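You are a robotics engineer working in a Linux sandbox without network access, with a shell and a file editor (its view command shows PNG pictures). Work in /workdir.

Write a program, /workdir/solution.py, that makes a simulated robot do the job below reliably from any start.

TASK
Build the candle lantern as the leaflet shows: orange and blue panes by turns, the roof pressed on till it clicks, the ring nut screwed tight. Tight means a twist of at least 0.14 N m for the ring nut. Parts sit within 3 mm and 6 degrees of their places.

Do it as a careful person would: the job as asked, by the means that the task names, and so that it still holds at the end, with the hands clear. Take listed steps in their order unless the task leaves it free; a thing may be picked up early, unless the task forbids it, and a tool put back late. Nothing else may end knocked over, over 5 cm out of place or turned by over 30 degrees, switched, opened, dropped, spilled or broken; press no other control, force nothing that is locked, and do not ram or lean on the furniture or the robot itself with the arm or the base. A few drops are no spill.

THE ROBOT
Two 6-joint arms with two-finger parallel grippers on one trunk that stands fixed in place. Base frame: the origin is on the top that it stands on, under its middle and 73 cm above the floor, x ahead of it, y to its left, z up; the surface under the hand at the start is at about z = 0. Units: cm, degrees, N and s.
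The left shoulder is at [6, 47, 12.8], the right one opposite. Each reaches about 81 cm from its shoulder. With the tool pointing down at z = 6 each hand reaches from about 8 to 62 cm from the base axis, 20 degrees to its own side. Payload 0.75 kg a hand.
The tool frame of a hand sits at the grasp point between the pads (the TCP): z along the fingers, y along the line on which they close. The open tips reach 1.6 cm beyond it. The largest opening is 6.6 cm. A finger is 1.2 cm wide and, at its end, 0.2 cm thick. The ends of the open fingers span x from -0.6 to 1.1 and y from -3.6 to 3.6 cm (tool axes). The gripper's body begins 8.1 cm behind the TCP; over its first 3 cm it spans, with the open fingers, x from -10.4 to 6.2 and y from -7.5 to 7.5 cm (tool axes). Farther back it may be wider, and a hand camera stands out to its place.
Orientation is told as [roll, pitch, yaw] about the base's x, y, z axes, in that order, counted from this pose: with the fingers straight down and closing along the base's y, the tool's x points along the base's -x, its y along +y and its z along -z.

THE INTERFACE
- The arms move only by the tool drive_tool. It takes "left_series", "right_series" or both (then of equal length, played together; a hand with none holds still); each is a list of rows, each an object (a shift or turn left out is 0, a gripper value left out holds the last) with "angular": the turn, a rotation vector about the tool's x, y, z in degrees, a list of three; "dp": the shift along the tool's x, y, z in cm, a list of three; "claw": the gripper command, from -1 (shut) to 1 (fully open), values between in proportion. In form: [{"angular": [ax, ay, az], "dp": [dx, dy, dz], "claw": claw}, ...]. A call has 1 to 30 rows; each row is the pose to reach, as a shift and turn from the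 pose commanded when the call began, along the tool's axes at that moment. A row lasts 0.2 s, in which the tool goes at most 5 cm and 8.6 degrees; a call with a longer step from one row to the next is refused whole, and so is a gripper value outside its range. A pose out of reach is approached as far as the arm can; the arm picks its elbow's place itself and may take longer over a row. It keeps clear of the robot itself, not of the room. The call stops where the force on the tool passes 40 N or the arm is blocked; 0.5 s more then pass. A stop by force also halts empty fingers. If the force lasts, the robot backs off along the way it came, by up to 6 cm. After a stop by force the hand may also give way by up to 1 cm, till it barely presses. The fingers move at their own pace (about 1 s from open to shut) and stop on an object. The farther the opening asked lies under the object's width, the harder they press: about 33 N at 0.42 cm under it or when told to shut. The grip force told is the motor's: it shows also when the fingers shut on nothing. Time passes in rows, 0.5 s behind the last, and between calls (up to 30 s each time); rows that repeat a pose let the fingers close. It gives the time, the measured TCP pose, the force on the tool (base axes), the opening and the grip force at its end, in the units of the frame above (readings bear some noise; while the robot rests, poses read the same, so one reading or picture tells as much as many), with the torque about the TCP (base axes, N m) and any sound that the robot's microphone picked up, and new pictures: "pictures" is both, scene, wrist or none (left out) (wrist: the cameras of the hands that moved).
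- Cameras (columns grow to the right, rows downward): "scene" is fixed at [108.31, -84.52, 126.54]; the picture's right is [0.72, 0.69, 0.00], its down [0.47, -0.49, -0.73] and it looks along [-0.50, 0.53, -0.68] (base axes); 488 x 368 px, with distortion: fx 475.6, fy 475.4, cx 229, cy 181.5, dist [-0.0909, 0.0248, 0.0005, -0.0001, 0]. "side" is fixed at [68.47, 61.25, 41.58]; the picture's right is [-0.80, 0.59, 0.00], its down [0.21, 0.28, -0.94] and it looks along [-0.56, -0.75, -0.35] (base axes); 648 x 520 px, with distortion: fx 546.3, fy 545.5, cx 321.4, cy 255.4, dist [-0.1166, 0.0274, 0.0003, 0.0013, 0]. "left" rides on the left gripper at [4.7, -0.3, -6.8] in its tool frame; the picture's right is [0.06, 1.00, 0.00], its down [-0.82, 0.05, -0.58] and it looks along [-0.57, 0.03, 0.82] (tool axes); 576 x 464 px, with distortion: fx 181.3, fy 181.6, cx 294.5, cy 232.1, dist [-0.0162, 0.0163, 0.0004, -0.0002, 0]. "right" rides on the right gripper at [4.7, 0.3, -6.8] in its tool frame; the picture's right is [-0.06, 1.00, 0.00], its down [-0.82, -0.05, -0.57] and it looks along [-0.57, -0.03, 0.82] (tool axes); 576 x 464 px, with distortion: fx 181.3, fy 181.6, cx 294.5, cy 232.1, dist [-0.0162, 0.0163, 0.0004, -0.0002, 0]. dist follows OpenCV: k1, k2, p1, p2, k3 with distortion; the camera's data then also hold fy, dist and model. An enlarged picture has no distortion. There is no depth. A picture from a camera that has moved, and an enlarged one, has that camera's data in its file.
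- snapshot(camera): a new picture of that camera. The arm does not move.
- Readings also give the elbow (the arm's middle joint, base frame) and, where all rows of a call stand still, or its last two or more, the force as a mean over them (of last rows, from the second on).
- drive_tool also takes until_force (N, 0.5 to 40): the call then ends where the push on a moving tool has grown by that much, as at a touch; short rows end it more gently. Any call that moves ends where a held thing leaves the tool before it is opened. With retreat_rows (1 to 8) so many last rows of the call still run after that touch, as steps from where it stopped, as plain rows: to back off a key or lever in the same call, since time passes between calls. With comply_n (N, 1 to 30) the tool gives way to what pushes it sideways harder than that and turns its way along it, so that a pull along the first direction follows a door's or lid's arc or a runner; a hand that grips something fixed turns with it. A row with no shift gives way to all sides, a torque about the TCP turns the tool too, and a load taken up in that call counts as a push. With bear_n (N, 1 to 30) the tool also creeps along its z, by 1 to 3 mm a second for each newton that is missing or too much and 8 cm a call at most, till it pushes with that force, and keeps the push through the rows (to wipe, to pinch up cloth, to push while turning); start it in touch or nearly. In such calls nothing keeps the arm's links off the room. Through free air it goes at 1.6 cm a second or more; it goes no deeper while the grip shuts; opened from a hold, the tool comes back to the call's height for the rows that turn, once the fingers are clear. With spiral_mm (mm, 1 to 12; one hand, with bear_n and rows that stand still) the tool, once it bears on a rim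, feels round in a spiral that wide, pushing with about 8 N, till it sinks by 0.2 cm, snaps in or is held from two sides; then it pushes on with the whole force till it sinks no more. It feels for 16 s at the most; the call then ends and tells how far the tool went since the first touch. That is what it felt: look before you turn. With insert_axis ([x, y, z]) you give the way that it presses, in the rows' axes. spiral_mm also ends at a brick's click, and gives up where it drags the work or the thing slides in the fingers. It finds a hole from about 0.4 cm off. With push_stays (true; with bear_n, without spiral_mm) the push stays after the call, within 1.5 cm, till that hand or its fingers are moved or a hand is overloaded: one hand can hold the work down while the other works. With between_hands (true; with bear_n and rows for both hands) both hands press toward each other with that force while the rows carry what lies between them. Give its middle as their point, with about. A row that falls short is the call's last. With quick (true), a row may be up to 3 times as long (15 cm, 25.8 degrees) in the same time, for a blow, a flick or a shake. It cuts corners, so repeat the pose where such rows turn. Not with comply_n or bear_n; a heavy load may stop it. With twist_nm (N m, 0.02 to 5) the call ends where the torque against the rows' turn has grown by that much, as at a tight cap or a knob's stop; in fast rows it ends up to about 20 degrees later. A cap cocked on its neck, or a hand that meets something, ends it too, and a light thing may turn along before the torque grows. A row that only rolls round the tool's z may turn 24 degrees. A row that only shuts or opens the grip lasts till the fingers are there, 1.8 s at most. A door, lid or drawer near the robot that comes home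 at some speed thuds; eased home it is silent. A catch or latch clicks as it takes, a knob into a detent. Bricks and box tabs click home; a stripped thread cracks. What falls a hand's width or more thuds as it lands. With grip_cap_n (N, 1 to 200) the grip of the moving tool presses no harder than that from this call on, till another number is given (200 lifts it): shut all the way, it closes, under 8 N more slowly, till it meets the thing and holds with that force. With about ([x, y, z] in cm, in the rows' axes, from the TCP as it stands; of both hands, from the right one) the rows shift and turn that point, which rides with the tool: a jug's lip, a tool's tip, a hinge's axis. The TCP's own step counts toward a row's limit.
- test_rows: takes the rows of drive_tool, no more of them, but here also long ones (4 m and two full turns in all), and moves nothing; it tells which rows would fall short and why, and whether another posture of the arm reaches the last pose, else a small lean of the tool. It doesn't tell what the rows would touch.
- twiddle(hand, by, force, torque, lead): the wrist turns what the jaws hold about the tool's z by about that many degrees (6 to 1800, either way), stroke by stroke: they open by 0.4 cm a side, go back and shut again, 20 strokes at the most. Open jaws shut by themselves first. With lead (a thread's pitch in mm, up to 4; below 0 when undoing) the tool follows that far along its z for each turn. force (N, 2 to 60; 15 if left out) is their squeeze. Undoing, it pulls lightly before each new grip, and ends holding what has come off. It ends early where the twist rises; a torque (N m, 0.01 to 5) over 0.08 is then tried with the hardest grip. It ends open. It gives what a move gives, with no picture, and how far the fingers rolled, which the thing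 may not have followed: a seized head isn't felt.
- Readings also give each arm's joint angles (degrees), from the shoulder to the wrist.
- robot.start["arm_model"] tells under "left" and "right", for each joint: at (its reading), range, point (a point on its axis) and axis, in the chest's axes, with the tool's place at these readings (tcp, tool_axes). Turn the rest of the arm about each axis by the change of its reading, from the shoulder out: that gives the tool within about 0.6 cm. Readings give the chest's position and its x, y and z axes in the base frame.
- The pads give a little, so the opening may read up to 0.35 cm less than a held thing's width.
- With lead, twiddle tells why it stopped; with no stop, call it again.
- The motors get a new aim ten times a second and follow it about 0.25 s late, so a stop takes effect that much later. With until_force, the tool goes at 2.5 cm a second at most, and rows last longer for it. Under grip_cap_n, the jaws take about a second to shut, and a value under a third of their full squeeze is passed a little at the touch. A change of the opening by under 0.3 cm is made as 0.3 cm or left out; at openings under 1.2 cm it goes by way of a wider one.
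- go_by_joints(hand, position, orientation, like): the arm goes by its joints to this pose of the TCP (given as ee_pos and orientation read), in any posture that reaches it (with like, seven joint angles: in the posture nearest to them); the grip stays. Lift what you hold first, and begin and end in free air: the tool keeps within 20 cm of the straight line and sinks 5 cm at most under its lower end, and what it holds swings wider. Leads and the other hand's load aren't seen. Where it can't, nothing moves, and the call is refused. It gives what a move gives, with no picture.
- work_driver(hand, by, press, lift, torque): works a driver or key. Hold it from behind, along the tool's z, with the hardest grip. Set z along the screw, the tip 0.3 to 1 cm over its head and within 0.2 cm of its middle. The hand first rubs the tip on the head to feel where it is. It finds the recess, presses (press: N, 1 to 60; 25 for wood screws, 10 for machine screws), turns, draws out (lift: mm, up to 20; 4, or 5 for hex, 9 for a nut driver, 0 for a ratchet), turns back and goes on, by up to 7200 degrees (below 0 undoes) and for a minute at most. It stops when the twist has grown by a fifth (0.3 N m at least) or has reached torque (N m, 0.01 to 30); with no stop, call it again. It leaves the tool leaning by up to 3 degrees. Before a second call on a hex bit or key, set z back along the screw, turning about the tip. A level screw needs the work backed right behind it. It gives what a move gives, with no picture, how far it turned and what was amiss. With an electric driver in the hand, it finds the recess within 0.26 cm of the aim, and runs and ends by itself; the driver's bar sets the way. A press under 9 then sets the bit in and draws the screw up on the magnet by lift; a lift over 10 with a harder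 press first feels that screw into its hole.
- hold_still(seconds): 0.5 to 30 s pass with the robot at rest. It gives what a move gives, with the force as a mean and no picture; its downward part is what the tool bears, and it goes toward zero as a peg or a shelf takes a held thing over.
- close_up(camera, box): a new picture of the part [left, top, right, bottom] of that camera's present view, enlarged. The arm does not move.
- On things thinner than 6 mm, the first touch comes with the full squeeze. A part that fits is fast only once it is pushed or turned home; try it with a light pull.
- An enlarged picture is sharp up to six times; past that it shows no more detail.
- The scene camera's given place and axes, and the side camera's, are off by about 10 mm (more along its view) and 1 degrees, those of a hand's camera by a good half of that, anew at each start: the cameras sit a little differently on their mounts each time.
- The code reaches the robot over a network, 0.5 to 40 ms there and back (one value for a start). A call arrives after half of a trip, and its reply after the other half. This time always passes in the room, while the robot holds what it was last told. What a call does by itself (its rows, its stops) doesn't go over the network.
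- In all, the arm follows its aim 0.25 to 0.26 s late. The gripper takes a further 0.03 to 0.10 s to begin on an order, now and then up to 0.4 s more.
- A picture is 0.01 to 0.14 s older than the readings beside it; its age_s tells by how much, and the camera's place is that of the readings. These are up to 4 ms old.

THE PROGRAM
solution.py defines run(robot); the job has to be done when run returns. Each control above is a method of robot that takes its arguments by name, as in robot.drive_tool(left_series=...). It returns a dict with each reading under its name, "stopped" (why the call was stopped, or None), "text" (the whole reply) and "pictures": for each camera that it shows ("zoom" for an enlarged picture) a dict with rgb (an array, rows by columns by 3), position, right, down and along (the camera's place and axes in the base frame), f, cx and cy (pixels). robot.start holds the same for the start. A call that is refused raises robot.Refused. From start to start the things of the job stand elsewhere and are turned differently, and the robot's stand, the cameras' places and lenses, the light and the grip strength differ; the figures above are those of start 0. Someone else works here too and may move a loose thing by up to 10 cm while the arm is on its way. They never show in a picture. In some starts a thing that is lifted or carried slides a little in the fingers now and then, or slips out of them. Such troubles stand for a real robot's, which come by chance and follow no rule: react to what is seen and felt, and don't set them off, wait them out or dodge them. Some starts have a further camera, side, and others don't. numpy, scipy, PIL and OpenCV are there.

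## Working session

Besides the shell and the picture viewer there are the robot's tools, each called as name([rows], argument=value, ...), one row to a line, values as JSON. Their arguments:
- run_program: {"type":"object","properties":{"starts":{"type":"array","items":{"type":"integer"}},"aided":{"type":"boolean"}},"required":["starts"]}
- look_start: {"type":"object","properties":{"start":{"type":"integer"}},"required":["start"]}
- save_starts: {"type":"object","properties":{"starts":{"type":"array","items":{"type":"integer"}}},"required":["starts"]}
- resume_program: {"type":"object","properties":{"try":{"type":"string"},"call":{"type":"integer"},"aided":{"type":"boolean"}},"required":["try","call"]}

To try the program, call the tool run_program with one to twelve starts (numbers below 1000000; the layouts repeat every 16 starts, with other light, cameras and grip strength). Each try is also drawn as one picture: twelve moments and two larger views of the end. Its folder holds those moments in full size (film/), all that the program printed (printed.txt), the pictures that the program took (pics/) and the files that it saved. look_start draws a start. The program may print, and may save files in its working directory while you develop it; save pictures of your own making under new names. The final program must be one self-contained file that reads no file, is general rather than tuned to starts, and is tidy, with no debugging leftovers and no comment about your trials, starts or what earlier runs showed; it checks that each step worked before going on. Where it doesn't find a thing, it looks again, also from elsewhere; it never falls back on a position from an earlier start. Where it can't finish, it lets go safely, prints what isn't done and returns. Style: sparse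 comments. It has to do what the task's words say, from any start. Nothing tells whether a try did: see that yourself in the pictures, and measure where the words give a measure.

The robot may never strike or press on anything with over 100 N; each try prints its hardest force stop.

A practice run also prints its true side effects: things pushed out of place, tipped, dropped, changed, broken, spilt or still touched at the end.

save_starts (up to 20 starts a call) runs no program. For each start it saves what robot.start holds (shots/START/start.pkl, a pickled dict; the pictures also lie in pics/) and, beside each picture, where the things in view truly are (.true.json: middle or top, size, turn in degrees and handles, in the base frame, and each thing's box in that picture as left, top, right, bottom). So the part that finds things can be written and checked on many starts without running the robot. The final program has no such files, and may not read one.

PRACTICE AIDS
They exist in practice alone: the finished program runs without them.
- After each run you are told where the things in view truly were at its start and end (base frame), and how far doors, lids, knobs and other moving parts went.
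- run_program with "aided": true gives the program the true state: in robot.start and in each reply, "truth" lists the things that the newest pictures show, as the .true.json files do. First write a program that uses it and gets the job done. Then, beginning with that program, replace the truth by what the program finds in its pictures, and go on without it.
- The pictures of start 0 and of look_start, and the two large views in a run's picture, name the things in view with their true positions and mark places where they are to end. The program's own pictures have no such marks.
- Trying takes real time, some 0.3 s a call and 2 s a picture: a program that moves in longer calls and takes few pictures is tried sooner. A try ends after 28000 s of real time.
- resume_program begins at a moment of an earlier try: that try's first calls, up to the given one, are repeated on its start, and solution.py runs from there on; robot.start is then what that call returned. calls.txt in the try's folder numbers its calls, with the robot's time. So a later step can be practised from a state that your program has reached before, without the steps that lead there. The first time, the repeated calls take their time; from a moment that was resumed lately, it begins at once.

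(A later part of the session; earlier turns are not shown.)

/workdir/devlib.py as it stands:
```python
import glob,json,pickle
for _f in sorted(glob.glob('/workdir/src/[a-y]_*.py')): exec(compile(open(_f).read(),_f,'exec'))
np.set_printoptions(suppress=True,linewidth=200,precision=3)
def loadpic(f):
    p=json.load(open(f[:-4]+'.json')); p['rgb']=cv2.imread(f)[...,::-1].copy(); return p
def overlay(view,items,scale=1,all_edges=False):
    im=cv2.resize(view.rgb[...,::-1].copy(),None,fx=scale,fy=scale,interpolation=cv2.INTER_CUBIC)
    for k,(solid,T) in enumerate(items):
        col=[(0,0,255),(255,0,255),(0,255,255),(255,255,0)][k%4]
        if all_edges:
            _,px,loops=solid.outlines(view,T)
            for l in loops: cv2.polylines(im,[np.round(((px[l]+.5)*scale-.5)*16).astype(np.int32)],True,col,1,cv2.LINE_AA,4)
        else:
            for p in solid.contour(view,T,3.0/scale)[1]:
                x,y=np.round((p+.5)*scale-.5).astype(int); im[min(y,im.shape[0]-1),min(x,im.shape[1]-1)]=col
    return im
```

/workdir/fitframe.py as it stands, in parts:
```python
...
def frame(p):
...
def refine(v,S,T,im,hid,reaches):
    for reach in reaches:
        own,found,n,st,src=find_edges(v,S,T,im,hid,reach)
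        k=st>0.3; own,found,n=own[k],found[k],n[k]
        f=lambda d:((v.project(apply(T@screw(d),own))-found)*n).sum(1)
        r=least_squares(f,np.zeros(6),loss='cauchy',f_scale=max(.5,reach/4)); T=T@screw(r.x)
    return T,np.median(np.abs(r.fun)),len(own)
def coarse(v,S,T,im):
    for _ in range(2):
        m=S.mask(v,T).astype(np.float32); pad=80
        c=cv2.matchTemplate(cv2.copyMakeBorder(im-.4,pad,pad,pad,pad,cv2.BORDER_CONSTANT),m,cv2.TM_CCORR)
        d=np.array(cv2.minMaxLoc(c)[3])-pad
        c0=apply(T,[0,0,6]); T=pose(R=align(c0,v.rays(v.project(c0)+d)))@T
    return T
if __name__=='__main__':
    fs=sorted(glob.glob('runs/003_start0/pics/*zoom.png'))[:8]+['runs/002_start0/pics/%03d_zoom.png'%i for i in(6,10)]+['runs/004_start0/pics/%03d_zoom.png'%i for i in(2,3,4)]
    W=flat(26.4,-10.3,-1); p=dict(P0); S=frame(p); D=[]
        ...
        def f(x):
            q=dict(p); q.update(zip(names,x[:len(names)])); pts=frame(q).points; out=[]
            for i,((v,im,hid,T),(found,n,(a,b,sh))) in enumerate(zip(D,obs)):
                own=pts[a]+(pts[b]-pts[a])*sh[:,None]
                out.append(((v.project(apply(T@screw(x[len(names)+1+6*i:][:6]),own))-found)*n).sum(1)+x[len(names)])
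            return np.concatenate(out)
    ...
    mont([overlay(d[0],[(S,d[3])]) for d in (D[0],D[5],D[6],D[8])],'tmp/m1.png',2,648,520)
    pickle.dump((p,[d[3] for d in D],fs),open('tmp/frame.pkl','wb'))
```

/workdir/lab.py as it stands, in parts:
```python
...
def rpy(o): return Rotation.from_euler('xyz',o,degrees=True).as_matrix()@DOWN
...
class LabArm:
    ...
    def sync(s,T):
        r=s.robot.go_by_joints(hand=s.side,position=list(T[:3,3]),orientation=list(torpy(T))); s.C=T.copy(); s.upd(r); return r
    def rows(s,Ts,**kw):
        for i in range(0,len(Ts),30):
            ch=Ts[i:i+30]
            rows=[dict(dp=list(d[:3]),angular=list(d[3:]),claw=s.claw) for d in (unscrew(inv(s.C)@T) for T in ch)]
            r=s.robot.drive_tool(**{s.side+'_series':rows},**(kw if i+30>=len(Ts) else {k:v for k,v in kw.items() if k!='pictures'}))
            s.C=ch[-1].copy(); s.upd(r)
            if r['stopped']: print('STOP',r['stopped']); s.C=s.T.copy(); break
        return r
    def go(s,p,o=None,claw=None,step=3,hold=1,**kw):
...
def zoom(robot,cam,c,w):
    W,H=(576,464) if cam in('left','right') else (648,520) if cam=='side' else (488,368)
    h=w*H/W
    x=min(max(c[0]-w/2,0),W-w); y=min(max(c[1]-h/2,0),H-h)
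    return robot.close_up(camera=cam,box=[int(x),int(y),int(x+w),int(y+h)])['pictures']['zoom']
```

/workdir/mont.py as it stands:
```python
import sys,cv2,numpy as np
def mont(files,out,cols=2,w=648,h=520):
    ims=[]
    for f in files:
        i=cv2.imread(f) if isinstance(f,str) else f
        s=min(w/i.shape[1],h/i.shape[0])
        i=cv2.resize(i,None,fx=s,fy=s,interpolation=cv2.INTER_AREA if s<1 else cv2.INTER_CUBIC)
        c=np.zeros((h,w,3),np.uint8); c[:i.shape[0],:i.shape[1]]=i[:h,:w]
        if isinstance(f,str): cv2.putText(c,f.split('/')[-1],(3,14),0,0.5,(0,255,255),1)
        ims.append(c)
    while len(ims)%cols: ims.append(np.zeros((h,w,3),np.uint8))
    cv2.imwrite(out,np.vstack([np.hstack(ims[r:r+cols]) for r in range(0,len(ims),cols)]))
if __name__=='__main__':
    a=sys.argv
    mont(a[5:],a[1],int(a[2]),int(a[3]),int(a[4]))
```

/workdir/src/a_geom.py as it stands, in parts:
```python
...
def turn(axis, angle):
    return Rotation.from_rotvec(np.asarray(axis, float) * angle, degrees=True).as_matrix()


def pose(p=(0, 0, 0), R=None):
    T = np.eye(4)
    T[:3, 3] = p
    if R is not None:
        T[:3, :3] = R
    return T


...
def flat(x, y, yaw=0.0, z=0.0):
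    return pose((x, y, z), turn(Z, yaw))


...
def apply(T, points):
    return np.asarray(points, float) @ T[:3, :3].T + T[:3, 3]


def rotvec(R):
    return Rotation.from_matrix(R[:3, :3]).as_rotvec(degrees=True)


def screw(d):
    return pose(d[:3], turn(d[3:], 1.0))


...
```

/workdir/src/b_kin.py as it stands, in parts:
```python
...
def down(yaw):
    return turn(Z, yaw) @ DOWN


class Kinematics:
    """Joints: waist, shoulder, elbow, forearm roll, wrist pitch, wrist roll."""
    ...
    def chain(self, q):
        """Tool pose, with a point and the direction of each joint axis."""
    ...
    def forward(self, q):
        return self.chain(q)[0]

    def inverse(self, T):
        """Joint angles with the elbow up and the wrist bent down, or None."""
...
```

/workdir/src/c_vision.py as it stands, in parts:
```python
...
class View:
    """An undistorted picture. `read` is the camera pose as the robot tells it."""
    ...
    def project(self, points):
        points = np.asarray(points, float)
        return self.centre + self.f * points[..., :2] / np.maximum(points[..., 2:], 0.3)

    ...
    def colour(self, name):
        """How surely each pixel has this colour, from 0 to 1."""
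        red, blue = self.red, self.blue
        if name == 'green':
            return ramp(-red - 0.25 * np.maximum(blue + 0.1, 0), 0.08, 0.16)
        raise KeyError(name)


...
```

View /workdir/tmp/m1.png

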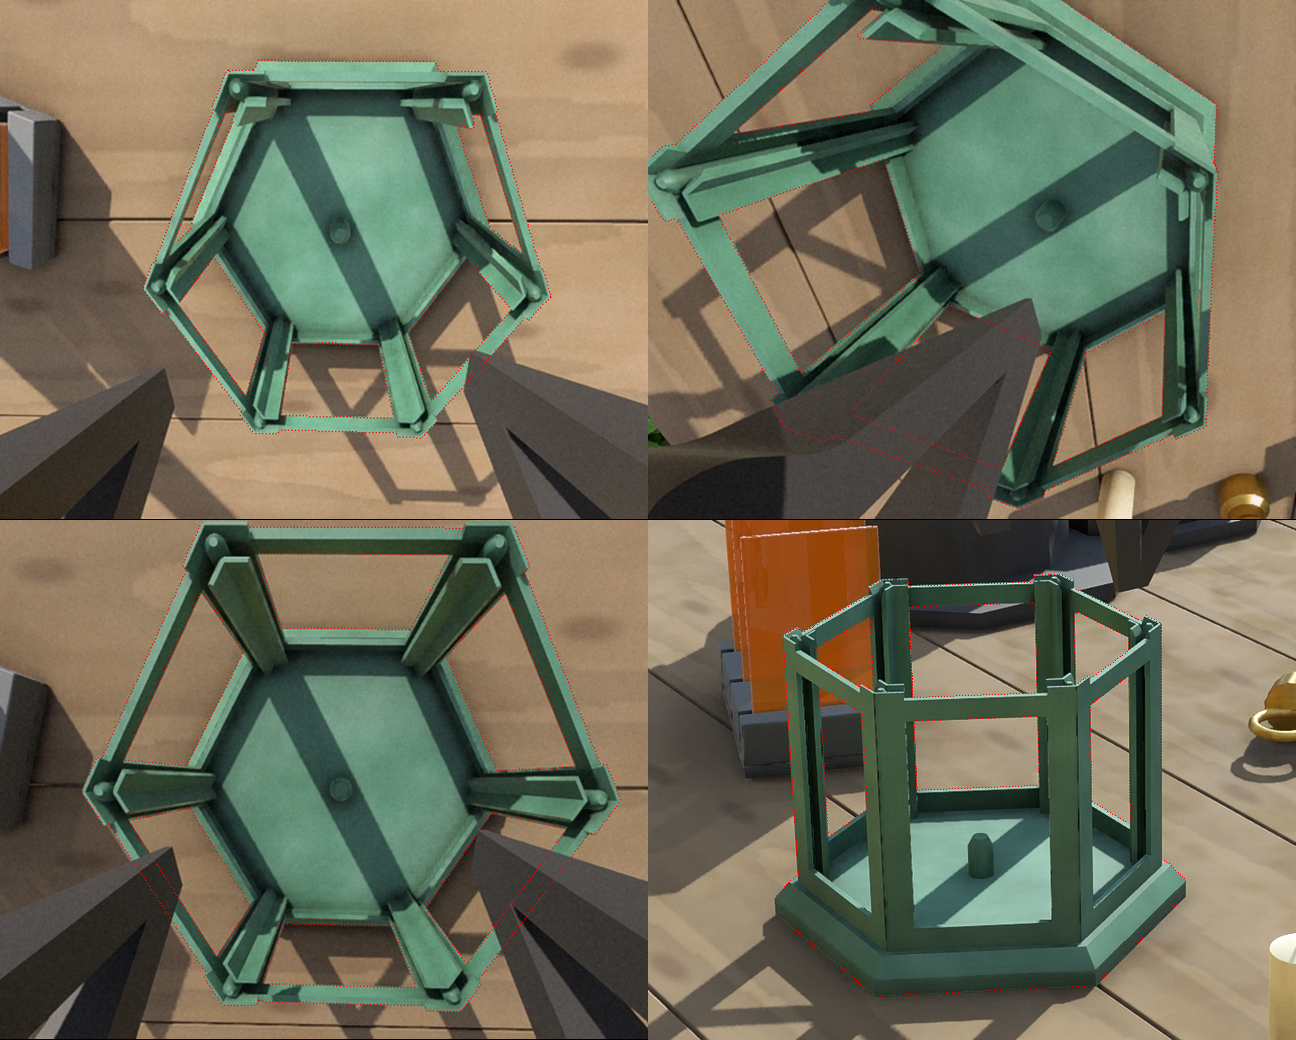

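```bash
cd /workdir; cat > /tmp/t.py <<'E'
import sys; sys.path.insert(0,'/workdir')
from fitframe import *
p,Ts,fs=pickle.load(open('tmp/frame.pkl','rb')); p['zl']=11.5; S=frame(p); W=flat(26.4,-10.3,-1)
P='runs/004_start0/pics/'
out=[]
def rect(v,T,o,a,b,size=2.0,N=500):
    g=np.linspace(0,size,N); pts=np.array(o)+g[None,:,None]*np.array(a)+g[::-1,None,None]*np.array(b)
    px=v.project(apply(T,pts)).astype(np.float32); im=cv2.remap(v.rgb[...,::-1].copy(),px[...,0],px[...,1],cv2.INTER_CUBIC)
    im=cv2.convertScaleAbs(im,alpha=1.3)
    for t in np.arange(0,size+.01,.2):
        k=int(t/size*(N-1)); 
        cv2.putText(im,'%.1f'%(np.dot(o,a)+t),(k-10,N-4),0,.4,(0,255,255)); cv2.putText(im,'%.1f'%(np.dot(o,b)+t),(2,N-k+4),0,.4,(0,255,255))
        for u in np.arange(0,size+.01,.2): cv2.circle(im,(k,N-1-int(u/size*(N-1))),1,(0,0,255),-1)
    return im
import os
for z,full in((7,None),(14,None),(12,None)):
    full=[f for f in sorted(glob.glob(P+'*right.png')) if int(f.split('/')[-1][:3])<z][-1]
    v=View(loadpic(full)); im=v.colour('green'); T=coarse(v,S,inv(v.read)@W,im); T,e,n=refine(v,S,T,im,None,[12,8,5,4,3,3]); print(full,e,n,inv(T)[:3,3])
    v=View(loadpic(P+'%03d_zoom.png'%z)); im=v.colour('green')
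    if z==7: out+=[rect(v,T,[-6.6,-4.2,zz],X,Y) for zz in(11.5,)]
    if z==14: out+=[rect(v,T,[-6.6,2.2,zz],X,Y) for zz in(11.5,11.0)]
    if z==12: out+=[rect(v,T,[5.32,2.2,10.0],Y,Z),rect(v,T,[5.92,2.2,10.0],Y,Z)]
v=View(loadpic(fs[10])); out.append(rect(v,Ts[10],[0,-1,1.2],Y,Z))
grid=np.vstack([np.hstack(out[:3]),np.hstack(out[3:6])]); cv2.imwrite('tmp/m1.png',grid)
E
python3 /tmp/t.py
```

```text
runs/004_start0/pics/006_right.png 0.2563465608202677 264 [-6.464 -4.095 23.076]
runs/004_start0/pics/013_right.png 0.339981972282087 252 [-7.348  2.307 22.647]
runs/004_start0/pics/011_right.png 0.3678505046718197 253 [-7.346  2.278 22.635]
```

View /workdir/tmp/m1.png

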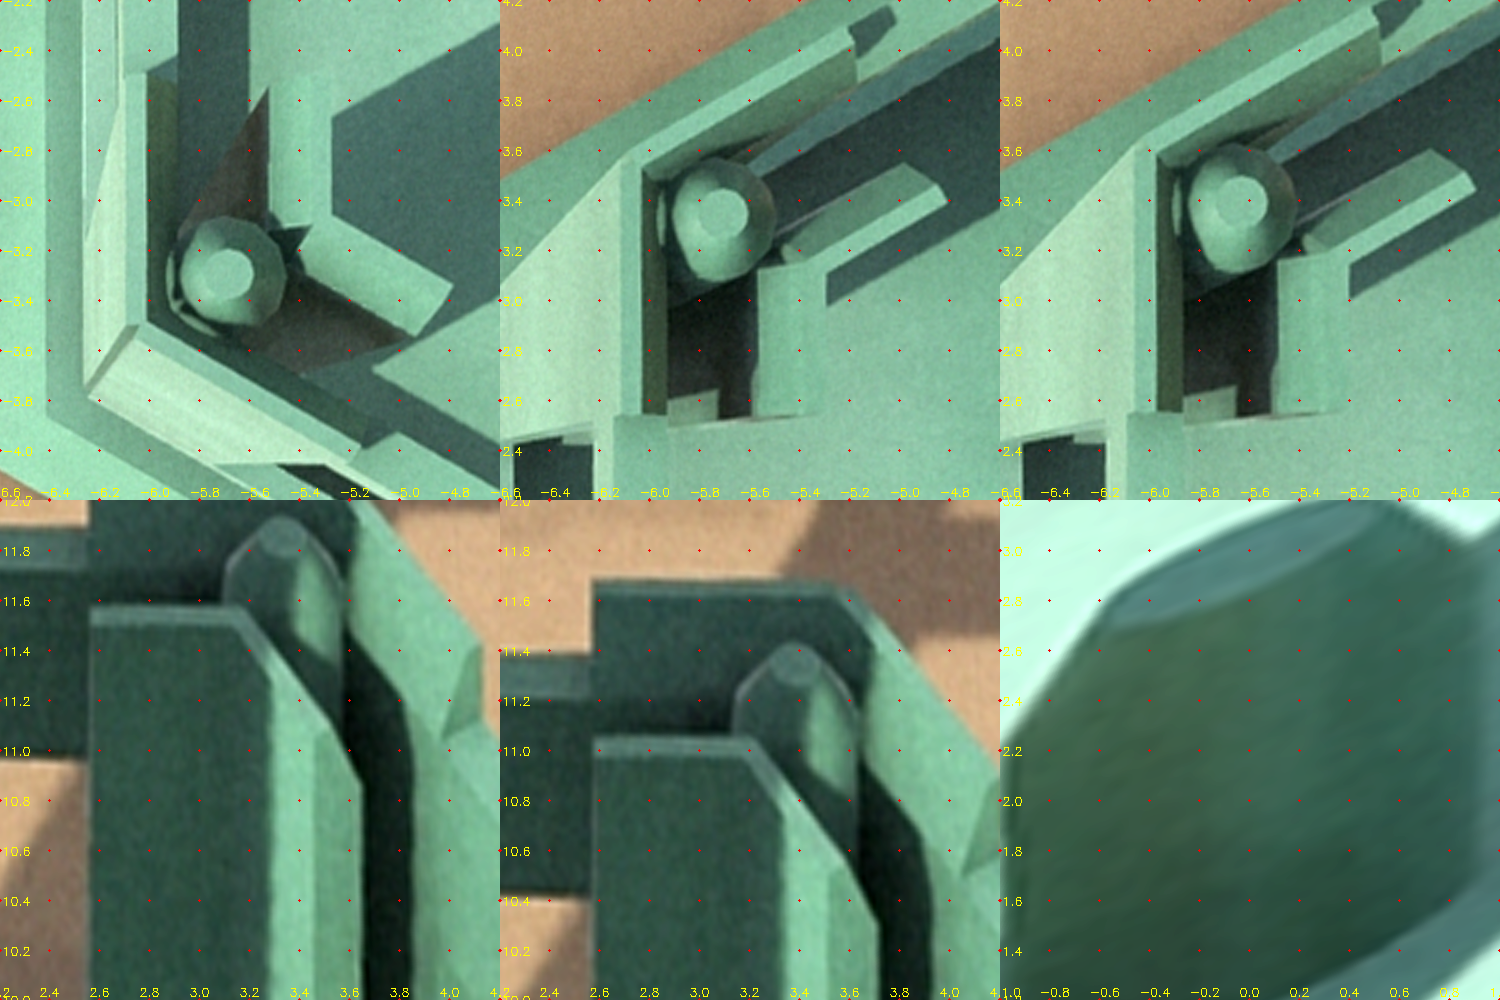

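```bash
cd /workdir
cat > solution.py <<'E'
import sys; sys.path.insert(0,'/workdir')
from lab import *
def run(robot):
    fr=[t for t in robot.start['truth'] if t['name']=='lantern frame'][0]; c=np.array(fr['centre'])
    rng=np.random.default_rng(1); log=[]
    arms={s:LabArm(robot,s) for s in('left','right')}
    park={'left':pose([30,42,25],down(0)),'right':pose([30,-42,25],down(0))}
    arms['left'].sync(park['left'])
    for side,sg in(('right',-1),('left',1)):
        A=arms[side]; p=robot.start['pictures'][side]
        M=inv(pose(robot.start[side+'_ee_pos'],rpy(robot.start[side+'_orientation'])))@pose(p['position'],np.array([p['right'],p['down'],p['along']]).T)
        A.sync(pose([25,sg*10,24],down(0)))
        n=0; last=A.K.inverse(A.C)
        while n<30:
            tv=rng.normal(0,12,3)*[1,1,0]
            T=pose([rng.uniform(15,36),sg*rng.uniform(-5,26),rng.uniform(17,26)],turn(tv,1)@down(rng.uniform(-180,180)))
            q=A.K.inverse(T)
            if q is None or q[2]<25 or abs(q[5])>160 or abs(q[5]-last[5])>110 or q[4]>120 or norm(tv)>28: continue
            if norm(apply(T,[-10,0,-8])[:2])<10: continue
            pc=apply(inv(T@M),c); uv=pc[:2]/pc[2]*181+[294,232]
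            if pc[2]<0 or not(70<uv[0]<500 and 60<uv[1]<170): continue
            k=int(max(np.abs(q-last).max()/5,6)); A.rows([A.K.forward(last+(q-last)*i/k) for i in range(1,k+1)]+[T]); last=q
            z=zoom(robot,side,uv,min(400,181*26/pc[2])); n+=1
            log.append(dict(side=side,pic=z,T=A.T,j=A.j,cmd=A.C,M=M,stopped=A.r['stopped']))
        A.sync(park[side])
    pickle.dump((fr,log),open('log.pkl','wb'))
E
```

```text
(no output)
```

run_program(starts=[4,7,13], aided=true)

```text
start 4: the program crashed; ended at 35 s after 29 calls; force stops 0; side effects: none; picture: runs/007_start4/film.png
truly, at the start (base frame, cm): lantern frame middle [17.8, -0.2, 5.8], turned -94.0 degrees; candle holder middle [6.4, -24.0, 2.6], turned 57.0 degrees; short candle middle [25.5, 13.6, 2.9], turned -166.0 degrees; orange pane middle [18.8, -27.6, 5.6], turned 180.0 degrees; orange pane middle [18.8, -23.6, 5.6], turned 180.0 degrees; orange pane middle [18.8, -19.6, 5.6], turned 180.0 degrees; blue pane middle [22.5, 24.1, 5.6], turned 169.0 degrees; blue pane middle [23.2, 28.0, 5.6], turned 169.0 degrees; blue pane middle [24.0, 32.0, 5.6], turned 169.0 degrees; lantern roof middle [-2.1, 17.7, 4.2], turned 93.0 degrees; ring nut middle [4.2, -15.3, 1.4], turned 96.0 degrees; pane holder middle [23.2, 27.9, 1.3], turned 79.0 degrees; pane holder middle [18.8, -23.5, 1.3], turned 90.0 degrees
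truly, at the end (base frame, cm): lantern frame middle [17.8, -0.2, 5.8], turned -94.0 degrees; candle holder middle [6.4, -24.0, 2.6], turned 57.0 degrees; short candle middle [25.5, 13.6, 2.9], turned -166.0 degrees; orange pane middle [18.8, -27.6, 5.6], turned 180.0 degrees; orange pane middle [18.8, -23.6, 5.6], turned 180.0 degrees; orange pane middle [18.8, -19.6, 5.6], turned 180.0 degrees; blue pane middle [22.5, 24.1, 5.6], turned 169.0 degrees; blue pane middle [23.2, 28.0, 5.6], turned 169.0 degrees; blue pane middle [24.0, 32.0, 5.6], turned 169.0 degrees; lantern roof middle [-2.1, 17.7, 4.2], turned 93.0 degrees; ring nut middle [4.2, -15.3, 1.4], turned 96.0 degrees; pane holder middle [18.8, -23.5, 1.3], turned 90.0 degrees; pane holder middle [23.2, 27.9, 1.3], turned 79.0 degrees
Traceback (most recent call last):
  File "solution.py", line 22, in run
    k=int(max(np.abs(q-last).max()/5,6)); A.rows([A.K.forward(last+(q-last)*i/k) for i in range(1,k+1)]+[T]); last=q
                                          ~~~~~~^^^^^^^^^^^^^^^^^^^^^^^^^^^^^^^^^^^^^^^^^^^^^^^^^^^^^^^^^^^^
  File "/workdir/lab.py", line 20, in rows
    r=s.robot.drive_tool(**{s.side+'_series':rows},**(kw if i+30>=len(Ts) else {k:v for k,v in kw.items() if k!='pictures'}))
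Refused: row 1 steps farther than a row can; nothing moved

start 7: the program crashed; ended at 36 s after 27 calls; force stops 0; side effects: none; picture: runs/007_start7/film.png
truly, at the start (base frame, cm): lantern frame middle [19.0, 0.2, 5.8], turned -83.0 degrees; candle holder middle [13.8, -20.1, 2.6], turned -16.0 degrees; short candle middle [31.1, 1.8, 2.9], turned -155.0 degrees; orange pane middle [27.1, -24.2, 5.6], turned -170.0 degrees; orange pane middle [26.4, -20.2, 5.6], turned -170.0 degrees; orange pane middle [25.7, -16.3, 5.6], turned -170.0 degrees; blue pane middle [15.7, 20.4, 5.6], turned 147.0 degrees; blue pane middle [17.9, 23.8, 5.6], turned 147.0 degrees; blue pane middle [20.1, 27.1, 5.6], turned 147.0 degrees; lantern roof middle [-1.3, 25.5, 4.2], turned 92.0 degrees; ring nut middle [5.6, -11.2, 1.4], turned 26.0 degrees; pane holder middle [26.4, -20.1, 1.3], turned 100.0 degrees; pane holder middle [17.8, 23.7, 1.3], turned 57.0 degrees
truly, at the end (base frame, cm): lantern frame middle [19.0, 0.2, 5.8], turned -83.0 degrees; candle holder middle [13.8, -20.1, 2.6], turned -16.0 degrees; short candle middle [31.1, 1.8, 2.9], turned -155.0 degrees; orange pane middle [27.1, -24.2, 5.6], turned -170.0 degrees; orange pane middle [26.4, -20.2, 5.6], turned -170.0 degrees; orange pane middle [25.7, -16.3, 5.6], turned -170.0 degrees; blue pane middle [15.7, 20.4, 5.6], turned 147.0 degrees; blue pane middle [17.9, 23.8, 5.6], turned 147.0 degrees; blue pane middle [20.1, 27.1, 5.6], turned 147.0 degrees; lantern roof middle [-1.3, 25.5, 4.2], turned 92.0 degrees; ring nut middle [5.6, -11.2, 1.4], turned 26.0 degrees; pane holder middle [26.4, -20.1, 1.3], turned 100.0 degrees; pane holder middle [17.8, 23.7, 1.3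], turned 57.0 degrees; leaflet middle [-20.9, -2.0, 13.3], turned 87.0 degrees
Traceback (most recent call last):
  File "solution.py", line 22, in run
    k=int(max(np.abs(q-last).max()/5,6)); A.rows([A.K.forward(last+(q-last)*i/k) for i in range(1,k+1)]+[T]); last=q
                                          ~~~~~~^^^^^^^^^^^^^^^^^^^^^^^^^^^^^^^^^^^^^^^^^^^^^^^^^^^^^^^^^^^^
  File "/workdir/lab.py", line 20, in rows
    r=s.robot.drive_tool(**{s.side+'_series':rows},**(kw if i+30>=len(Ts) else {k:v for k,v in kw.items() if k!='pictures'}))
Refused: row 1 steps farther than a row can; nothing moved

start 13: the program crashed; ended at 27 s after 23 calls; force stops 0; side effects: none; picture: runs/007_start13/film.png
truly, at the start (base frame, cm): lantern frame middle [18.8, -0.7, 5.8], turned -67.0 degrees; candle holder middle [2.3, -25.6, 2.6], turned -122.0 degrees; short candle middle [4.8, 9.6, 2.9], turned 90.0 degrees; orange pane middle [24.3, -30.5, 5.6], turned -151.0 degrees; orange pane middle [22.4, -27.0, 5.6], turned -151.0 degrees; orange pane middle [20.5, -23.5, 5.6], turned -151.0 degrees; blue pane middle [20.7, 25.7, 5.6], turned 164.0 degrees; blue pane middle [21.8, 29.6, 5.6], turned 164.0 degrees; blue pane middle [22.9, 33.4, 5.6], turned 164.0 degrees; lantern roof middle [1.3, 21.9, 4.2], turned 89.0 degrees; ring nut middle [4.7, -9.7, 1.4], turned -142.0 degrees; pane holder middle [21.8, 29.5, 1.3], turned 74.0 degrees; pane holder middle [22.4, -26.9, 1.3], turned 119.0 degrees
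truly, at the end (base frame, cm): lantern frame middle [18.8, -0.7, 5.8], turned -67.0 degrees; candle holder middle [2.3, -25.6, 2.6], turned -122.0 degrees; short candle middle [4.8, 9.6, 2.9], turned 90.0 degrees; orange pane middle [24.3, -30.5, 5.6], turned -151.0 degrees; orange pane middle [22.4, -27.0, 5.6], turned -151.0 degrees; orange pane middle [20.5, -23.5, 5.6], turned -151.0 degrees; blue pane middle [20.7, 25.7, 5.6], turned 164.0 degrees; blue pane middle [21.8, 29.6, 5.6], turned 164.0 degrees; blue pane middle [22.9, 33.4, 5.6], turned 164.0 degrees; lantern roof middle [1.3, 21.9, 4.2], turned 89.0 degrees; ring nut middle [4.7, -9.7, 1.4], turned -142.0 degrees; pane holder middle [22.4, -26.9, 1.3], turned 119.0 degrees; pane holder middle [21.8, 29.5, 1.3], turned 74.0 degrees; leaflet middle [-20.9, -1.7, 13.3], turned 94.0 degrees
Traceback (most recent call last):
  File "solution.py", line 22, in run
    k=int(max(np.abs(q-last).max()/5,6)); A.rows([A.K.forward(last+(q-last)*i/k) for i in range(1,k+1)]+[T]); last=q
                                          ~~~~~~^^^^^^^^^^^^^^^^^^^^^^^^^^^^^^^^^^^^^^^^^^^^^^^^^^^^^^^^^^^^
  File "/workdir/lab.py", line 20, in rows
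    r=s.robot.drive_tool(**{s.side+'_series':rows},**(kw if i+30>=len(Ts) else {k:v for k,v in kw.items() if k!='pictures'}))
Refused: row 1 steps farther than a row can; nothing moved
```

```bash
cd /workdir; sed -i 's|k=int(max(np.abs(q-last).max()/5,6))|k=int(max(np.abs(q-last).sum()/7,np.abs(q-last)[:3].sum()/3.5,6))|' solution.py
```

```text
(no output)
```

run_program(starts=[4,7,13], aided=true)

```text
start 4: the program ran to its end; ended at 296 s after 132 calls; force stops 0; side effects: none; picture: runs/008_start4/film.png
truly, at the start (base frame, cm): lantern frame middle [17.8, -0.2, 5.8], turned -94.0 degrees; candle holder middle [6.4, -24.0, 2.6], turned 57.0 degrees; short candle middle [25.5, 13.6, 2.9], turned -166.0 degrees; orange pane middle [18.8, -27.6, 5.6], turned 180.0 degrees; orange pane middle [18.8, -23.6, 5.6], turned 180.0 degrees; orange pane middle [18.8, -19.6, 5.6], turned 180.0 degrees; blue pane middle [22.5, 24.1, 5.6], turned 169.0 degrees; blue pane middle [23.2, 28.0, 5.6], turned 169.0 degrees; blue pane middle [24.0, 32.0, 5.6], turned 169.0 degrees; lantern roof middle [-2.1, 17.7, 4.2], turned 93.0 degrees; ring nut middle [4.2, -15.3, 1.4], turned 96.0 degrees; pane holder middle [23.2, 27.9, 1.3], turned 79.0 degrees; pane holder middle [18.8, -23.5, 1.3], turned 90.0 degrees
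truly, at the end (base frame, cm): lantern frame middle [15.6, -6.2, 5.8], turned -94.0 degrees; candle holder middle [6.4, -24.0, 2.6], turned 57.0 degrees; short candle middle [25.5, 13.6, 2.9], turned -166.0 degrees; orange pane middle [18.8, -27.6, 5.6], turned 180.0 degrees; orange pane middle [18.8, -23.6, 5.6], turned 180.0 degrees; orange pane middle [18.8, -19.6, 5.6], turned 180.0 degrees; blue pane middle [22.5, 24.1, 5.6], turned 169.0 degrees; blue pane middle [23.2, 28.0, 5.6], turned 169.0 degrees; blue pane middle [24.0, 32.0, 5.6], turned 169.0 degrees; lantern roof middle [-2.1, 17.7, 4.2], turned 93.0 degrees; ring nut middle [4.2, -15.3, 1.4], turned 96.0 degrees; pane holder middle [23.2, 27.9, 1.3], turned 79.0 degrees; pane holder middle [18.8, -23.5, 1.3], turned 90.0 degrees

start 7: the program ran to its end; ended at 292 s after 132 calls; force stops 0; side effects: none; picture: runs/008_start7/film.png
truly, at the start (base frame, cm): lantern frame middle [19.0, 0.2, 5.8], turned -83.0 degrees; candle holder middle [13.8, -20.1, 2.6], turned -16.0 degrees; short candle middle [31.1, 1.8, 2.9], turned -155.0 degrees; orange pane middle [27.1, -24.2, 5.6], turned -170.0 degrees; orange pane middle [26.4, -20.2, 5.6], turned -170.0 degrees; orange pane middle [25.7, -16.3, 5.6], turned -170.0 degrees; blue pane middle [15.7, 20.4, 5.6], turned 147.0 degrees; blue pane middle [17.9, 23.8, 5.6], turned 147.0 degrees; blue pane middle [20.1, 27.1, 5.6], turned 147.0 degrees; lantern roof middle [-1.3, 25.5, 4.2], turned 92.0 degrees; ring nut middle [5.6, -11.2, 1.4], turned 26.0 degrees; pane holder middle [26.4, -20.1, 1.3], turned 100.0 degrees; pane holder middle [17.8, 23.7, 1.3], turned 57.0 degrees
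truly, at the end (base frame, cm): lantern frame middle [19.0, 0.2, 5.8], turned -83.0 degrees; candle holder middle [13.8, -20.1, 2.6], turned -16.0 degrees; short candle middle [31.1, 1.8, 2.9], turned -155.0 degrees; orange pane middle [27.1, -24.2, 5.6], turned -170.0 degrees; orange pane middle [26.4, -20.2, 5.6], turned -170.0 degrees; orange pane middle [25.7, -16.3, 5.6], turned -170.0 degrees; blue pane middle [15.7, 20.4, 5.6], turned 147.0 degrees; blue pane middle [17.9, 23.8, 5.6], turned 147.0 degrees; blue pane middle [20.1, 27.1, 5.6], turned 147.0 degrees; lantern roof middle [-1.3, 25.5, 4.2], turned 92.0 degrees; ring nut middle [5.6, -11.2, 1.4], turned 26.0 degrees; pane holder middle [17.8, 23.7, 1.3], turned 57.0 degrees; pane holder middle [26.4, -20.1, 1.3], turned 100.0 degrees

start 13: the program ran to its end; ended at 304 s after 135 calls; force stops 0; side effects: none; picture: runs/008_start13/film.png
truly, at the start (base frame, cm): lantern frame middle [18.8, -0.7, 5.8], turned -67.0 degrees; candle holder middle [2.3, -25.6, 2.6], turned -122.0 degrees; short candle middle [4.8, 9.6, 2.9], turned 90.0 degrees; orange pane middle [24.3, -30.5, 5.6], turned -151.0 degrees; orange pane middle [22.4, -27.0, 5.6], turned -151.0 degrees; orange pane middle [20.5, -23.5, 5.6], turned -151.0 degrees; blue pane middle [20.7, 25.7, 5.6], turned 164.0 degrees; blue pane middle [21.8, 29.6, 5.6], turned 164.0 degrees; blue pane middle [22.9, 33.4, 5.6], turned 164.0 degrees; lantern roof middle [1.3, 21.9, 4.2], turned 89.0 degrees; ring nut middle [4.7, -9.7, 1.4], turned -142.0 degrees; pane holder middle [21.8, 29.5, 1.3], turned 74.0 degrees; pane holder middle [22.4, -26.9, 1.3], turned 119.0 degrees
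truly, at the end (base frame, cm): lantern frame middle [18.8, -0.7, 5.8], turned -67.0 degrees; candle holder middle [2.3, -25.6, 2.6], turned -122.0 degrees; short candle middle [4.8, 9.6, 2.9], turned 90.0 degrees; orange pane middle [24.3, -30.5, 5.6], turned -151.0 degrees; orange pane middle [22.4, -27.0, 5.6], turned -151.0 degrees; orange pane middle [20.5, -23.5, 5.6], turned -151.0 degrees; blue pane middle [20.7, 25.7, 5.6], turned 164.0 degrees; blue pane middle [21.8, 29.6, 5.6], turned 164.0 degrees; blue pane middle [22.9, 33.4, 5.6], turned 164.0 degrees; lantern roof middle [1.3, 21.9, 4.2], turned 89.0 degrees; ring nut middle [4.7, -9.7, 1.4], turned -142.0 degrees; pane holder middle [21.8, 29.5, 1.3], turned 74.0 degrees; pane holder middle [22.4, -26.9, 1.3], turned 119.0 degrees
```

```bash
cd /workdir; cat > fitarm.py <<'E'
from fitframe import *
p=dict(hb0=.7,ab1=6.38,hb1=1.42,ao=6.12,t=.2,sw=2.51,H=11.5,zr1=11.2,zr0=10.4,zb=2.3,al0=5.32,al1=5.53,sl=2.5,zl=11.5,ch=.3,tt=.08,rto=6.12,rti=5.92,ab=6.93)
S=frame(p)
if __name__=='__main__':
  for s in (4,7,13):
    fr,log=pickle.load(open(f'runs/008_start{s}/log.pkl','rb')); W=flat(*fr['centre'][:2],fr['yaw']+90); out=[]; ims=[]
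    for l in log:
        v=View(l.pop('pic')); im=v.colour('green')
        T=coarse(v,S,inv(v.read)@W,im)
        T,e,n=refine(v,S,T,im,None,[24,16,12,8,5,4,3]); l.update(read=v.read,cam=W@inv(T),e=e,n=n); out.append(l)
    print(s,[(round(float(l['e']),2),l['n']) for l in out if l['e']>.35 or l['n']<250])
    pickle.dump((W,out),open(f'tmp/cal{s}.pkl','wb'))
E
python3 fitarm.py
```

```text
4 [(0.36, 350), (0.39, 272), (0.41, 608), (0.49, 467), (1.08, 199), (0.39, 373), (0.44, 418), (0.45, 367), (0.38, 419), (0.39, 480), (1.09, 242), (1.1, 252), (0.4, 541), (0.64, 140), (0.36, 497), (0.37, 280), (0.93, 185), (0.4, 179), (0.37, 470), (0.4, 344), (0.32, 116), (0.35, 173), (0.55, 282), (0.42, 367), (0.44, 354), (0.42, 330), (0.42, 112), (0.28, 202), (0.27, 130), (0.37, 419), (0.42, 377), (0.39, 342)]
7 [(0.48, 414), (0.5, 518), (0.44, 503), (0.46, 586), (0.41, 523), (0.43, 370), (0.38, 428), (0.37, 518), (0.41, 478), (0.4, 558), (0.36, 579), (0.45, 456), (0.44, 583), (0.37, 661), (0.76, 404), (0.37, 561), (0.46, 651), (0.56, 577), (0.38, 547), (0.73, 492), (0.42, 448), (0.51, 511), (0.53, 533), (0.6, 645), (0.36, 506), (0.53, 683), (0.66, 557), (0.62, 490), (0.41, 422), (0.46, 590), (0.4, 650), (0.38, 469), (0.46, 524), (0.37, 463), (0.43, 528), (0.71, 696), (0.47, 519), (0.73, 478), (0.72, 463)]
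13 [(0.44, 592), (0.52, 579), (0.43, 476), (0.48, 451), (0.65, 565), (0.35, 587), (0.48, 575), (0.52, 594), (0.38, 393), (0.55, 549), (0.39, 392), (0.5, 678), (0.38, 528), (0.46, 509), (0.43, 544), (0.42, 625), (0.45, 659), (0.4, 592), (0.43, 554), (0.47, 554), (0.4, 534), (0.62, 558), (0.48, 600), (0.53, 594), (0.48, 442), (0.39, 399), (0.37, 534), (0.38, 536), (0.63, 339), (0.35, 378), (0.36, 590), (0.36, 499)]
```

```bash
cd /workdir; cat > fitarm2.py <<'E'
from devlib import *
from scipy.optimize import least_squares
for s in (4,7,13):
  W,L=pickle.load(open(f'tmp/cal{s}.pkl','rb'))
  for side in('right','left'):
    K=Kinematics([6,47 if side=='left' else -47,12.8]); D=[l for l in L if l['side']==side and l['n']>250 and l['e']<.8]
    if s==4:
        print('frame as seen',[tuple((l['read']@inv(l['cam'])@W)[:2,3].round()) for l in D[::3]].__repr__().replace('np.float64','')); continue
    M=np.mean([inv(l['T'])@l['read'] for l in D],0); M=pose(M[:3,3],Rotation.from_matrix(M[:3,:3]).as_matrix())
    for l in D:
        l['q']=K.inverse(l['read']@inv(M)); _,pts,ax=K.chain(l['q'])
        mid=[(pts[0]+pts[2])/2,(pts[2]+pts[3])/2,apply(K.forward(l['q']),[-1,0,-12])]; m=[.8,.7,.7]
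        l['g']=np.array([sum(m[i]*np.cross(mid[i]-pts[j],-Z)@ax[j] for i in range(3) if i>=[0,0,1,2,2,2][j]) for j in range(6)])/10
        l['dir']=np.sign(np.diff([prev,l['q']],axis=0)[0]) if l is not D[0] else np.zeros(6); prev=l['q']
    def res(x,mode):
        out=[]
        for l in D:
            q=l['q']+x[:6]+(x[15:21]*l['g'] if mode>=1 else 0)+(x[21:27]*l['dir'] if mode>=2 else 0)
            C=K.forward(q)@screw(x[6:12])@M
            obs=W@flat(x[12],x[13],x[14])@inv(W)@l['cam']
            E=inv(M)@np.eye(4); d=np.r_[(obs@E)[:3,3]-(C@E)[:3,3],rotvec(obs[:3,:3]@C[:3,:3].T)]; out.append(d*[1,1,1,.3,.3,.3])
        return np.r_[np.ravel(out),x[12:14]*2,x[14]*.3,x[:12]*.01,x[15:]*.01]
    raw=res(np.zeros(27),0)[:6*len(D)].reshape(-1,6)/[1,1,1,.3,.3,.3]; print(s,side,len(D),'raw mean',raw.mean(0).round(2),'sd',raw.std(0).round(2))
    for mode in(0,1,2):
        r=least_squares(res,np.zeros(27),args=(mode,),loss='soft_l1',f_scale=.1); e=r.fun[:6*len(D)].reshape(-1,6)/[1,1,1,.3,.3,.3]
        print('  rms',np.sqrt((e**2).mean(0)).round(2),'off',r.x[:6].round(1),'mount',r.x[6:12].round(2),('g %s'%r.x[15:21].round(2) if mode else ''),('bl %s'%r.x[21:].round(2) if mode>1 else ''))
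E
python3 fitarm2.py
```

```text
frame as seen [((18.0), (1.0)), ((16.0), (-4.0)), ((16.0), (-6.0)), ((15.0), (-5.0)), ((16.0), (-5.0)), ((16.0), (-4.0)), ((17.0), (-5.0)), ((16.0), (-5.0)), ((15.0), (-5.0))]
frame as seen [((16.0), (-6.0)), ((15.0), (-7.0)), ((15.0), (-6.0)), ((17.0), (-7.0)), ((15.0), (-7.0)), ((16.0), (-7.0)), ((15.0), (-6.0)), ((17.0), (-8.0))]
7 right 30 raw mean [-0.    0.37  0.34  2.36  1.19  1.75] sd [0.23 0.45 0.15 0.63 0.65 0.54]
  rms [0.03 0.04 0.02 0.1  0.09 0.07] off [-0.2 -0.2  0.1  2.4 -1.5 -1.3] mount [-0.71  0.02 -0.23  0.   -0.2  -1.31]  
  rms [0.03 0.05 0.02 0.1  0.09 0.07] off [-0.2 -0.4  0.   2.4 -1.4 -1.3] mount [-0.71  0.02 -0.18  0.   -0.21 -1.3 ] g [-0.    0.03  0.05  0.37  0.06 -1.27] 
  rms [0.03 0.04 0.02 0.11 0.09 0.07] off [-0.2 -0.5  0.1  2.4 -1.4 -1.3] mount [-0.71  0.02 -0.16  0.01 -0.22 -1.3 ] g [-0.    0.03  0.04  0.48  0.19 -1.32] bl [ 0.02 -0.01 -0.02  0.02  0.   -0.  ]
7 left 30 raw mean [ 0.11  1.37  0.56  0.18  4.01 -0.31] sd [0.41 0.39 0.26 1.01 0.51 0.5 ]
  rms [0.07 0.14 0.09 0.44 0.16 0.17] off [ 2.1 -0.3  0.1 -3.6  2.1  0.5] mount [ 0.5   0.21 -0.22 -0.24  0.54  0.49]  
  rms [0.07 0.14 0.09 0.44 0.16 0.17] off [ 2.1 -0.3  0.6 -3.6  2.1  0.5] mount [ 0.5   0.22 -0.23 -0.24  0.54  0.49] g [ 0.   -0.01 -0.17  0.02  0.15 -1.82] 
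  rms [0.06 0.13 0.09 0.45 0.15 0.18] off [ 2.1 -0.4  1.  -3.6  2.2  0.5] mount [ 0.49  0.22 -0.18 -0.26  0.51  0.5 ] g [ 0.    0.01 -0.27  0.25  0.36 -1.66] bl [ 0.03 -0.02  0.    0.04 -0.02 -0.03]
13 right 30 raw mean [-0.13  0.38 -0.15  0.31 -1.13 -2.54] sd [0.18 0.18 0.1  0.64 0.42 0.32]
  rms [0.04 0.03 0.05 0.09 0.1  0.11] off [ 0.6 -0.2  0.1 -1.  -0.9  1.2] mount [ 0.18  0.21  0.25  0.31 -0.26  1.22]  
  rms [0.04 0.03 0.05 0.1  0.1  0.11] off [ 0.6 -0.1  0.8 -1.  -1.   1.2] mount [ 0.18  0.21  0.22  0.32 -0.25  1.22] g [ 0.   -0.01 -0.22 -0.2   0.15  0.57] 
  rms [0.04 0.03 0.05 0.09 0.1  0.1 ] off [ 0.6 -0.1  0.7 -1.  -1.   1.2] mount [ 0.18  0.21  0.21  0.31 -0.25  1.22] g [ 0.   -0.01 -0.19 -0.25  0.08  0.17] bl [-0.01 -0.03 -0.03 -0.01 -0.02 -0.04]
13 left 30 raw mean [ 0.56 -0.04 -0.6   2.15 -2.98  1.01] sd [0.14 0.15 0.23 1.   0.65 0.53]
  rms [0.04 0.04 0.04 0.11 0.1  0.1 ] off [-1.   0.2  0.3  3.7 -0.1 -1.3] mount [-0.04  0.07  0.16 -0.02 -0.35 -1.34]  
  rms [0.04 0.04 0.04 0.11 0.1  0.1 ] off [-1.   0.4 -0.3  3.7 -0.1 -1.3] mount [-0.03  0.08  0.14 -0.02 -0.35 -1.33] g [ 0.   -0.01  0.16 -0.25 -0.07  1.04] 
  rms [0.04 0.04 0.04 0.12 0.11 0.09] off [-1.   0.5 -0.5  3.8 -0.1 -1.3] mount [-0.02  0.08  0.11 -0.02 -0.33 -1.32] g [-0.   -0.01  0.21 -0.5  -0.25  1.23] bl [-0.03 -0.02 -0.01 -0.04 -0.02  0.02]
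```

```bash
cd /workdir
cat > solution.py <<'E'
import sys; sys.path.insert(0,'/workdir')
from lab import *
def run(robot):
    tr={t['name']:np.array(t['centre']) for t in robot.start['truth']}
    arms={s:LabArm(robot,s) for s in('left','right')}
    arms['left'].sync(pose([35,42,25],down(0))); arms['right'].sync(pose([35,-42,25],down(0)))
    pic=robot.start['pictures']['side']
    for n in('candle holder','short candle','ring nut','lantern roof','pane holder'):
        zoom(robot,'side',project(pic,tr[n])[0],108)
    robot.snapshot(camera='side'); robot.snapshot(camera='scene')
    A=arms['right']
    for c in(1,0.3,-.3,-1):
        A.go(A.C[:3,3],claw=c,hold=6,pictures='wrist'); print(c,A.w)
    print(robot.test_rows(right_series=[dict(dp=[30,30,0])])['text'])
    print(robot.test_rows(right_series=[dict(dp=[38,40,0])])['text'])
    print(robot.test_rows(right_series=[dict(dp=[0,50,0])])['text'])
E
```

```text
(no output)
```

run_program(starts=[1,15], aided=true)

```text
start 1: the program ran to its end; ended at 13 s after 16 calls; force stops 0; side effects: none; picture: runs/009_start1/film.png
truly, at the start (base frame, cm): lantern frame middle [14.6, -5.1, 5.8], turned 86.0 degrees; candle holder middle [27.4, -18.7, 2.6], turned -49.0 degrees; short candle middle [25.5, -0.7, 2.9], turned -159.0 degrees; orange pane middle [22.8, -37.7, 5.6], turned -166.0 degrees; orange pane middle [21.8, -33.8, 5.6], turned -166.0 degrees; orange pane middle [20.9, -30.0, 5.6], turned -166.0 degrees; blue pane middle [26.7, 17.2, 5.6], turned -143.0 degrees; blue pane middle [24.3, 20.4, 5.6], turned -143.0 degrees; blue pane middle [21.9, 23.6, 5.6], turned -143.0 degrees; lantern roof middle [5.5, 16.9, 4.2], turned 88.0 degrees; ring nut middle [17.7,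 -22.2, 1.4], turned 171.0 degrees; pane holder middle [24.4, 20.3, 1.3], turned 127.0 degrees; pane holder middle [21.8, -33.7, 1.3], turned 104.0 degrees
truly, at the end (base frame, cm): lantern frame middle [14.6, -5.1, 5.8], turned 86.0 degrees; candle holder middle [27.4, -18.7, 2.6], turned -49.0 degrees; short candle middle [25.5, -0.7, 2.9], turned -159.0 degrees; orange pane middle [22.8, -37.7, 5.6], turned -166.0 degrees; orange pane middle [21.8, -33.8, 5.6], turned -166.0 degrees; orange pane middle [20.9, -30.0, 5.6], turned -166.0 degrees; blue pane middle [26.7, 17.2, 5.6], turned -143.0 degrees; blue pane middle [24.3, 20.4, 5.6], turned -143.0 degrees; blue pane middle [21.9, 23.6, 5.6], turned -143.0 degrees; lantern roof middle [5.5, 16.9, 4.2], turned 88.0 degrees; ring nut middle [17.7, -22.2, 1.4], turned 171.0 degrees; pane holder middle [21.8, -33.7, 1.3], turned 104.0 degrees; pane holder middle [24.4, 20.3, 1.3], turned 127.0 degrees
1 6.6
0.3 4.3
-0.3 2.29
-1 0.0
every row is in reach
right hand would fall short: row 1 (row 1: the arm would meet the robot's body; short by 1.7 cm and 0.0 degrees; no clear posture reaches the last pose from here)
right hand would fall short: row 1 (row 1: the arm is stretched; short by 12.6 cm and 0.0 degrees; no clear posture reaches the last pose from here)

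start 15: the program ran to its end; ended at 12 s after 16 calls; force stops 0; side effects: none; picture: runs/009_start15/film.png
truly, at the start (base frame, cm): lantern frame middle [27.0, -6.3, 5.8], turned -55.0 degrees; candle holder middle [27.3, -29.8, 2.6], turned -81.0 degrees; short candle middle [19.0, 14.5, 2.9], turned 107.0 degrees; orange pane middle [9.7, -33.4, 5.6], turned -161.0 degrees; orange pane middle [8.4, -29.6, 5.6], turned -161.0 degrees; orange pane middle [7.1, -25.8, 5.6], turned -161.0 degrees; blue pane middle [21.1, 27.5, 5.6], turned 167.0 degrees; blue pane middle [22.0, 31.4, 5.6], turned 167.0 degrees; blue pane middle [22.9, 35.3, 5.6], turned 167.0 degrees; lantern roof middle [-1.2, 21.7, 4.2], turned 89.0 degrees; ring nut middle [2.3, -9.7, 1.4], turned -121.0 degrees; pane holder middle [22.0, 31.2, 1.3], turned 77.0 degrees; pane holder middle [8.3, -29.5, 1.3], turned 109.0 degrees
truly, at the end (base frame, cm): lantern frame middle [27.0, -6.3, 5.8], turned -55.0 degrees; candle holder middle [27.3, -29.8, 2.6], turned -81.0 degrees; short candle middle [19.0, 14.5, 2.9], turned 107.0 degrees; orange pane middle [9.7, -33.4, 5.6], turned -161.0 degrees; orange pane middle [8.4, -29.6, 5.6], turned -161.0 degrees; orange pane middle [7.1, -25.8, 5.6], turned -161.0 degrees; blue pane middle [21.1, 27.5, 5.6], turned 167.0 degrees; blue pane middle [22.0, 31.4, 5.6], turned 167.0 degrees; blue pane middle [22.9, 35.3, 5.6], turned 167.0 degrees; lantern roof middle [-1.2, 21.7, 4.2], turned 89.0 degrees; ring nut middle [2.3, -9.7, 1.4], turned -121.0 degrees; pane holder middle [22.0, 31.2, 1.3], turned 77.0 degrees; pane holder middle [8.3, -29.5, 1.3], turned 109.0 degrees
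1 6.59
0.3 4.28
-0.3 2.3
-1 0.0
every row is in reach
right hand would fall short: row 1 (row 1: the arm would meet the robot's body; short by 1.7 cm and 0.0 degrees; no clear posture reaches the last pose from here)
right hand would fall short: row 1 (row 1: the arm is stretched; short by 12.6 cm and 0.0 degrees; no clear posture reaches the last pose from here)
```

```bash
cd /workdir; python3 mont.py tmp/m1.png 4 480 386 $(ls runs/009_start1/pics/*zoom.png) $(ls runs/009_start1/pics/*side.png | tail -1) $(ls runs/009_start15/pics/*zoom.png) $(ls runs/009_start15/pics/*side.png | tail -1)
```

```text
(no output)
```

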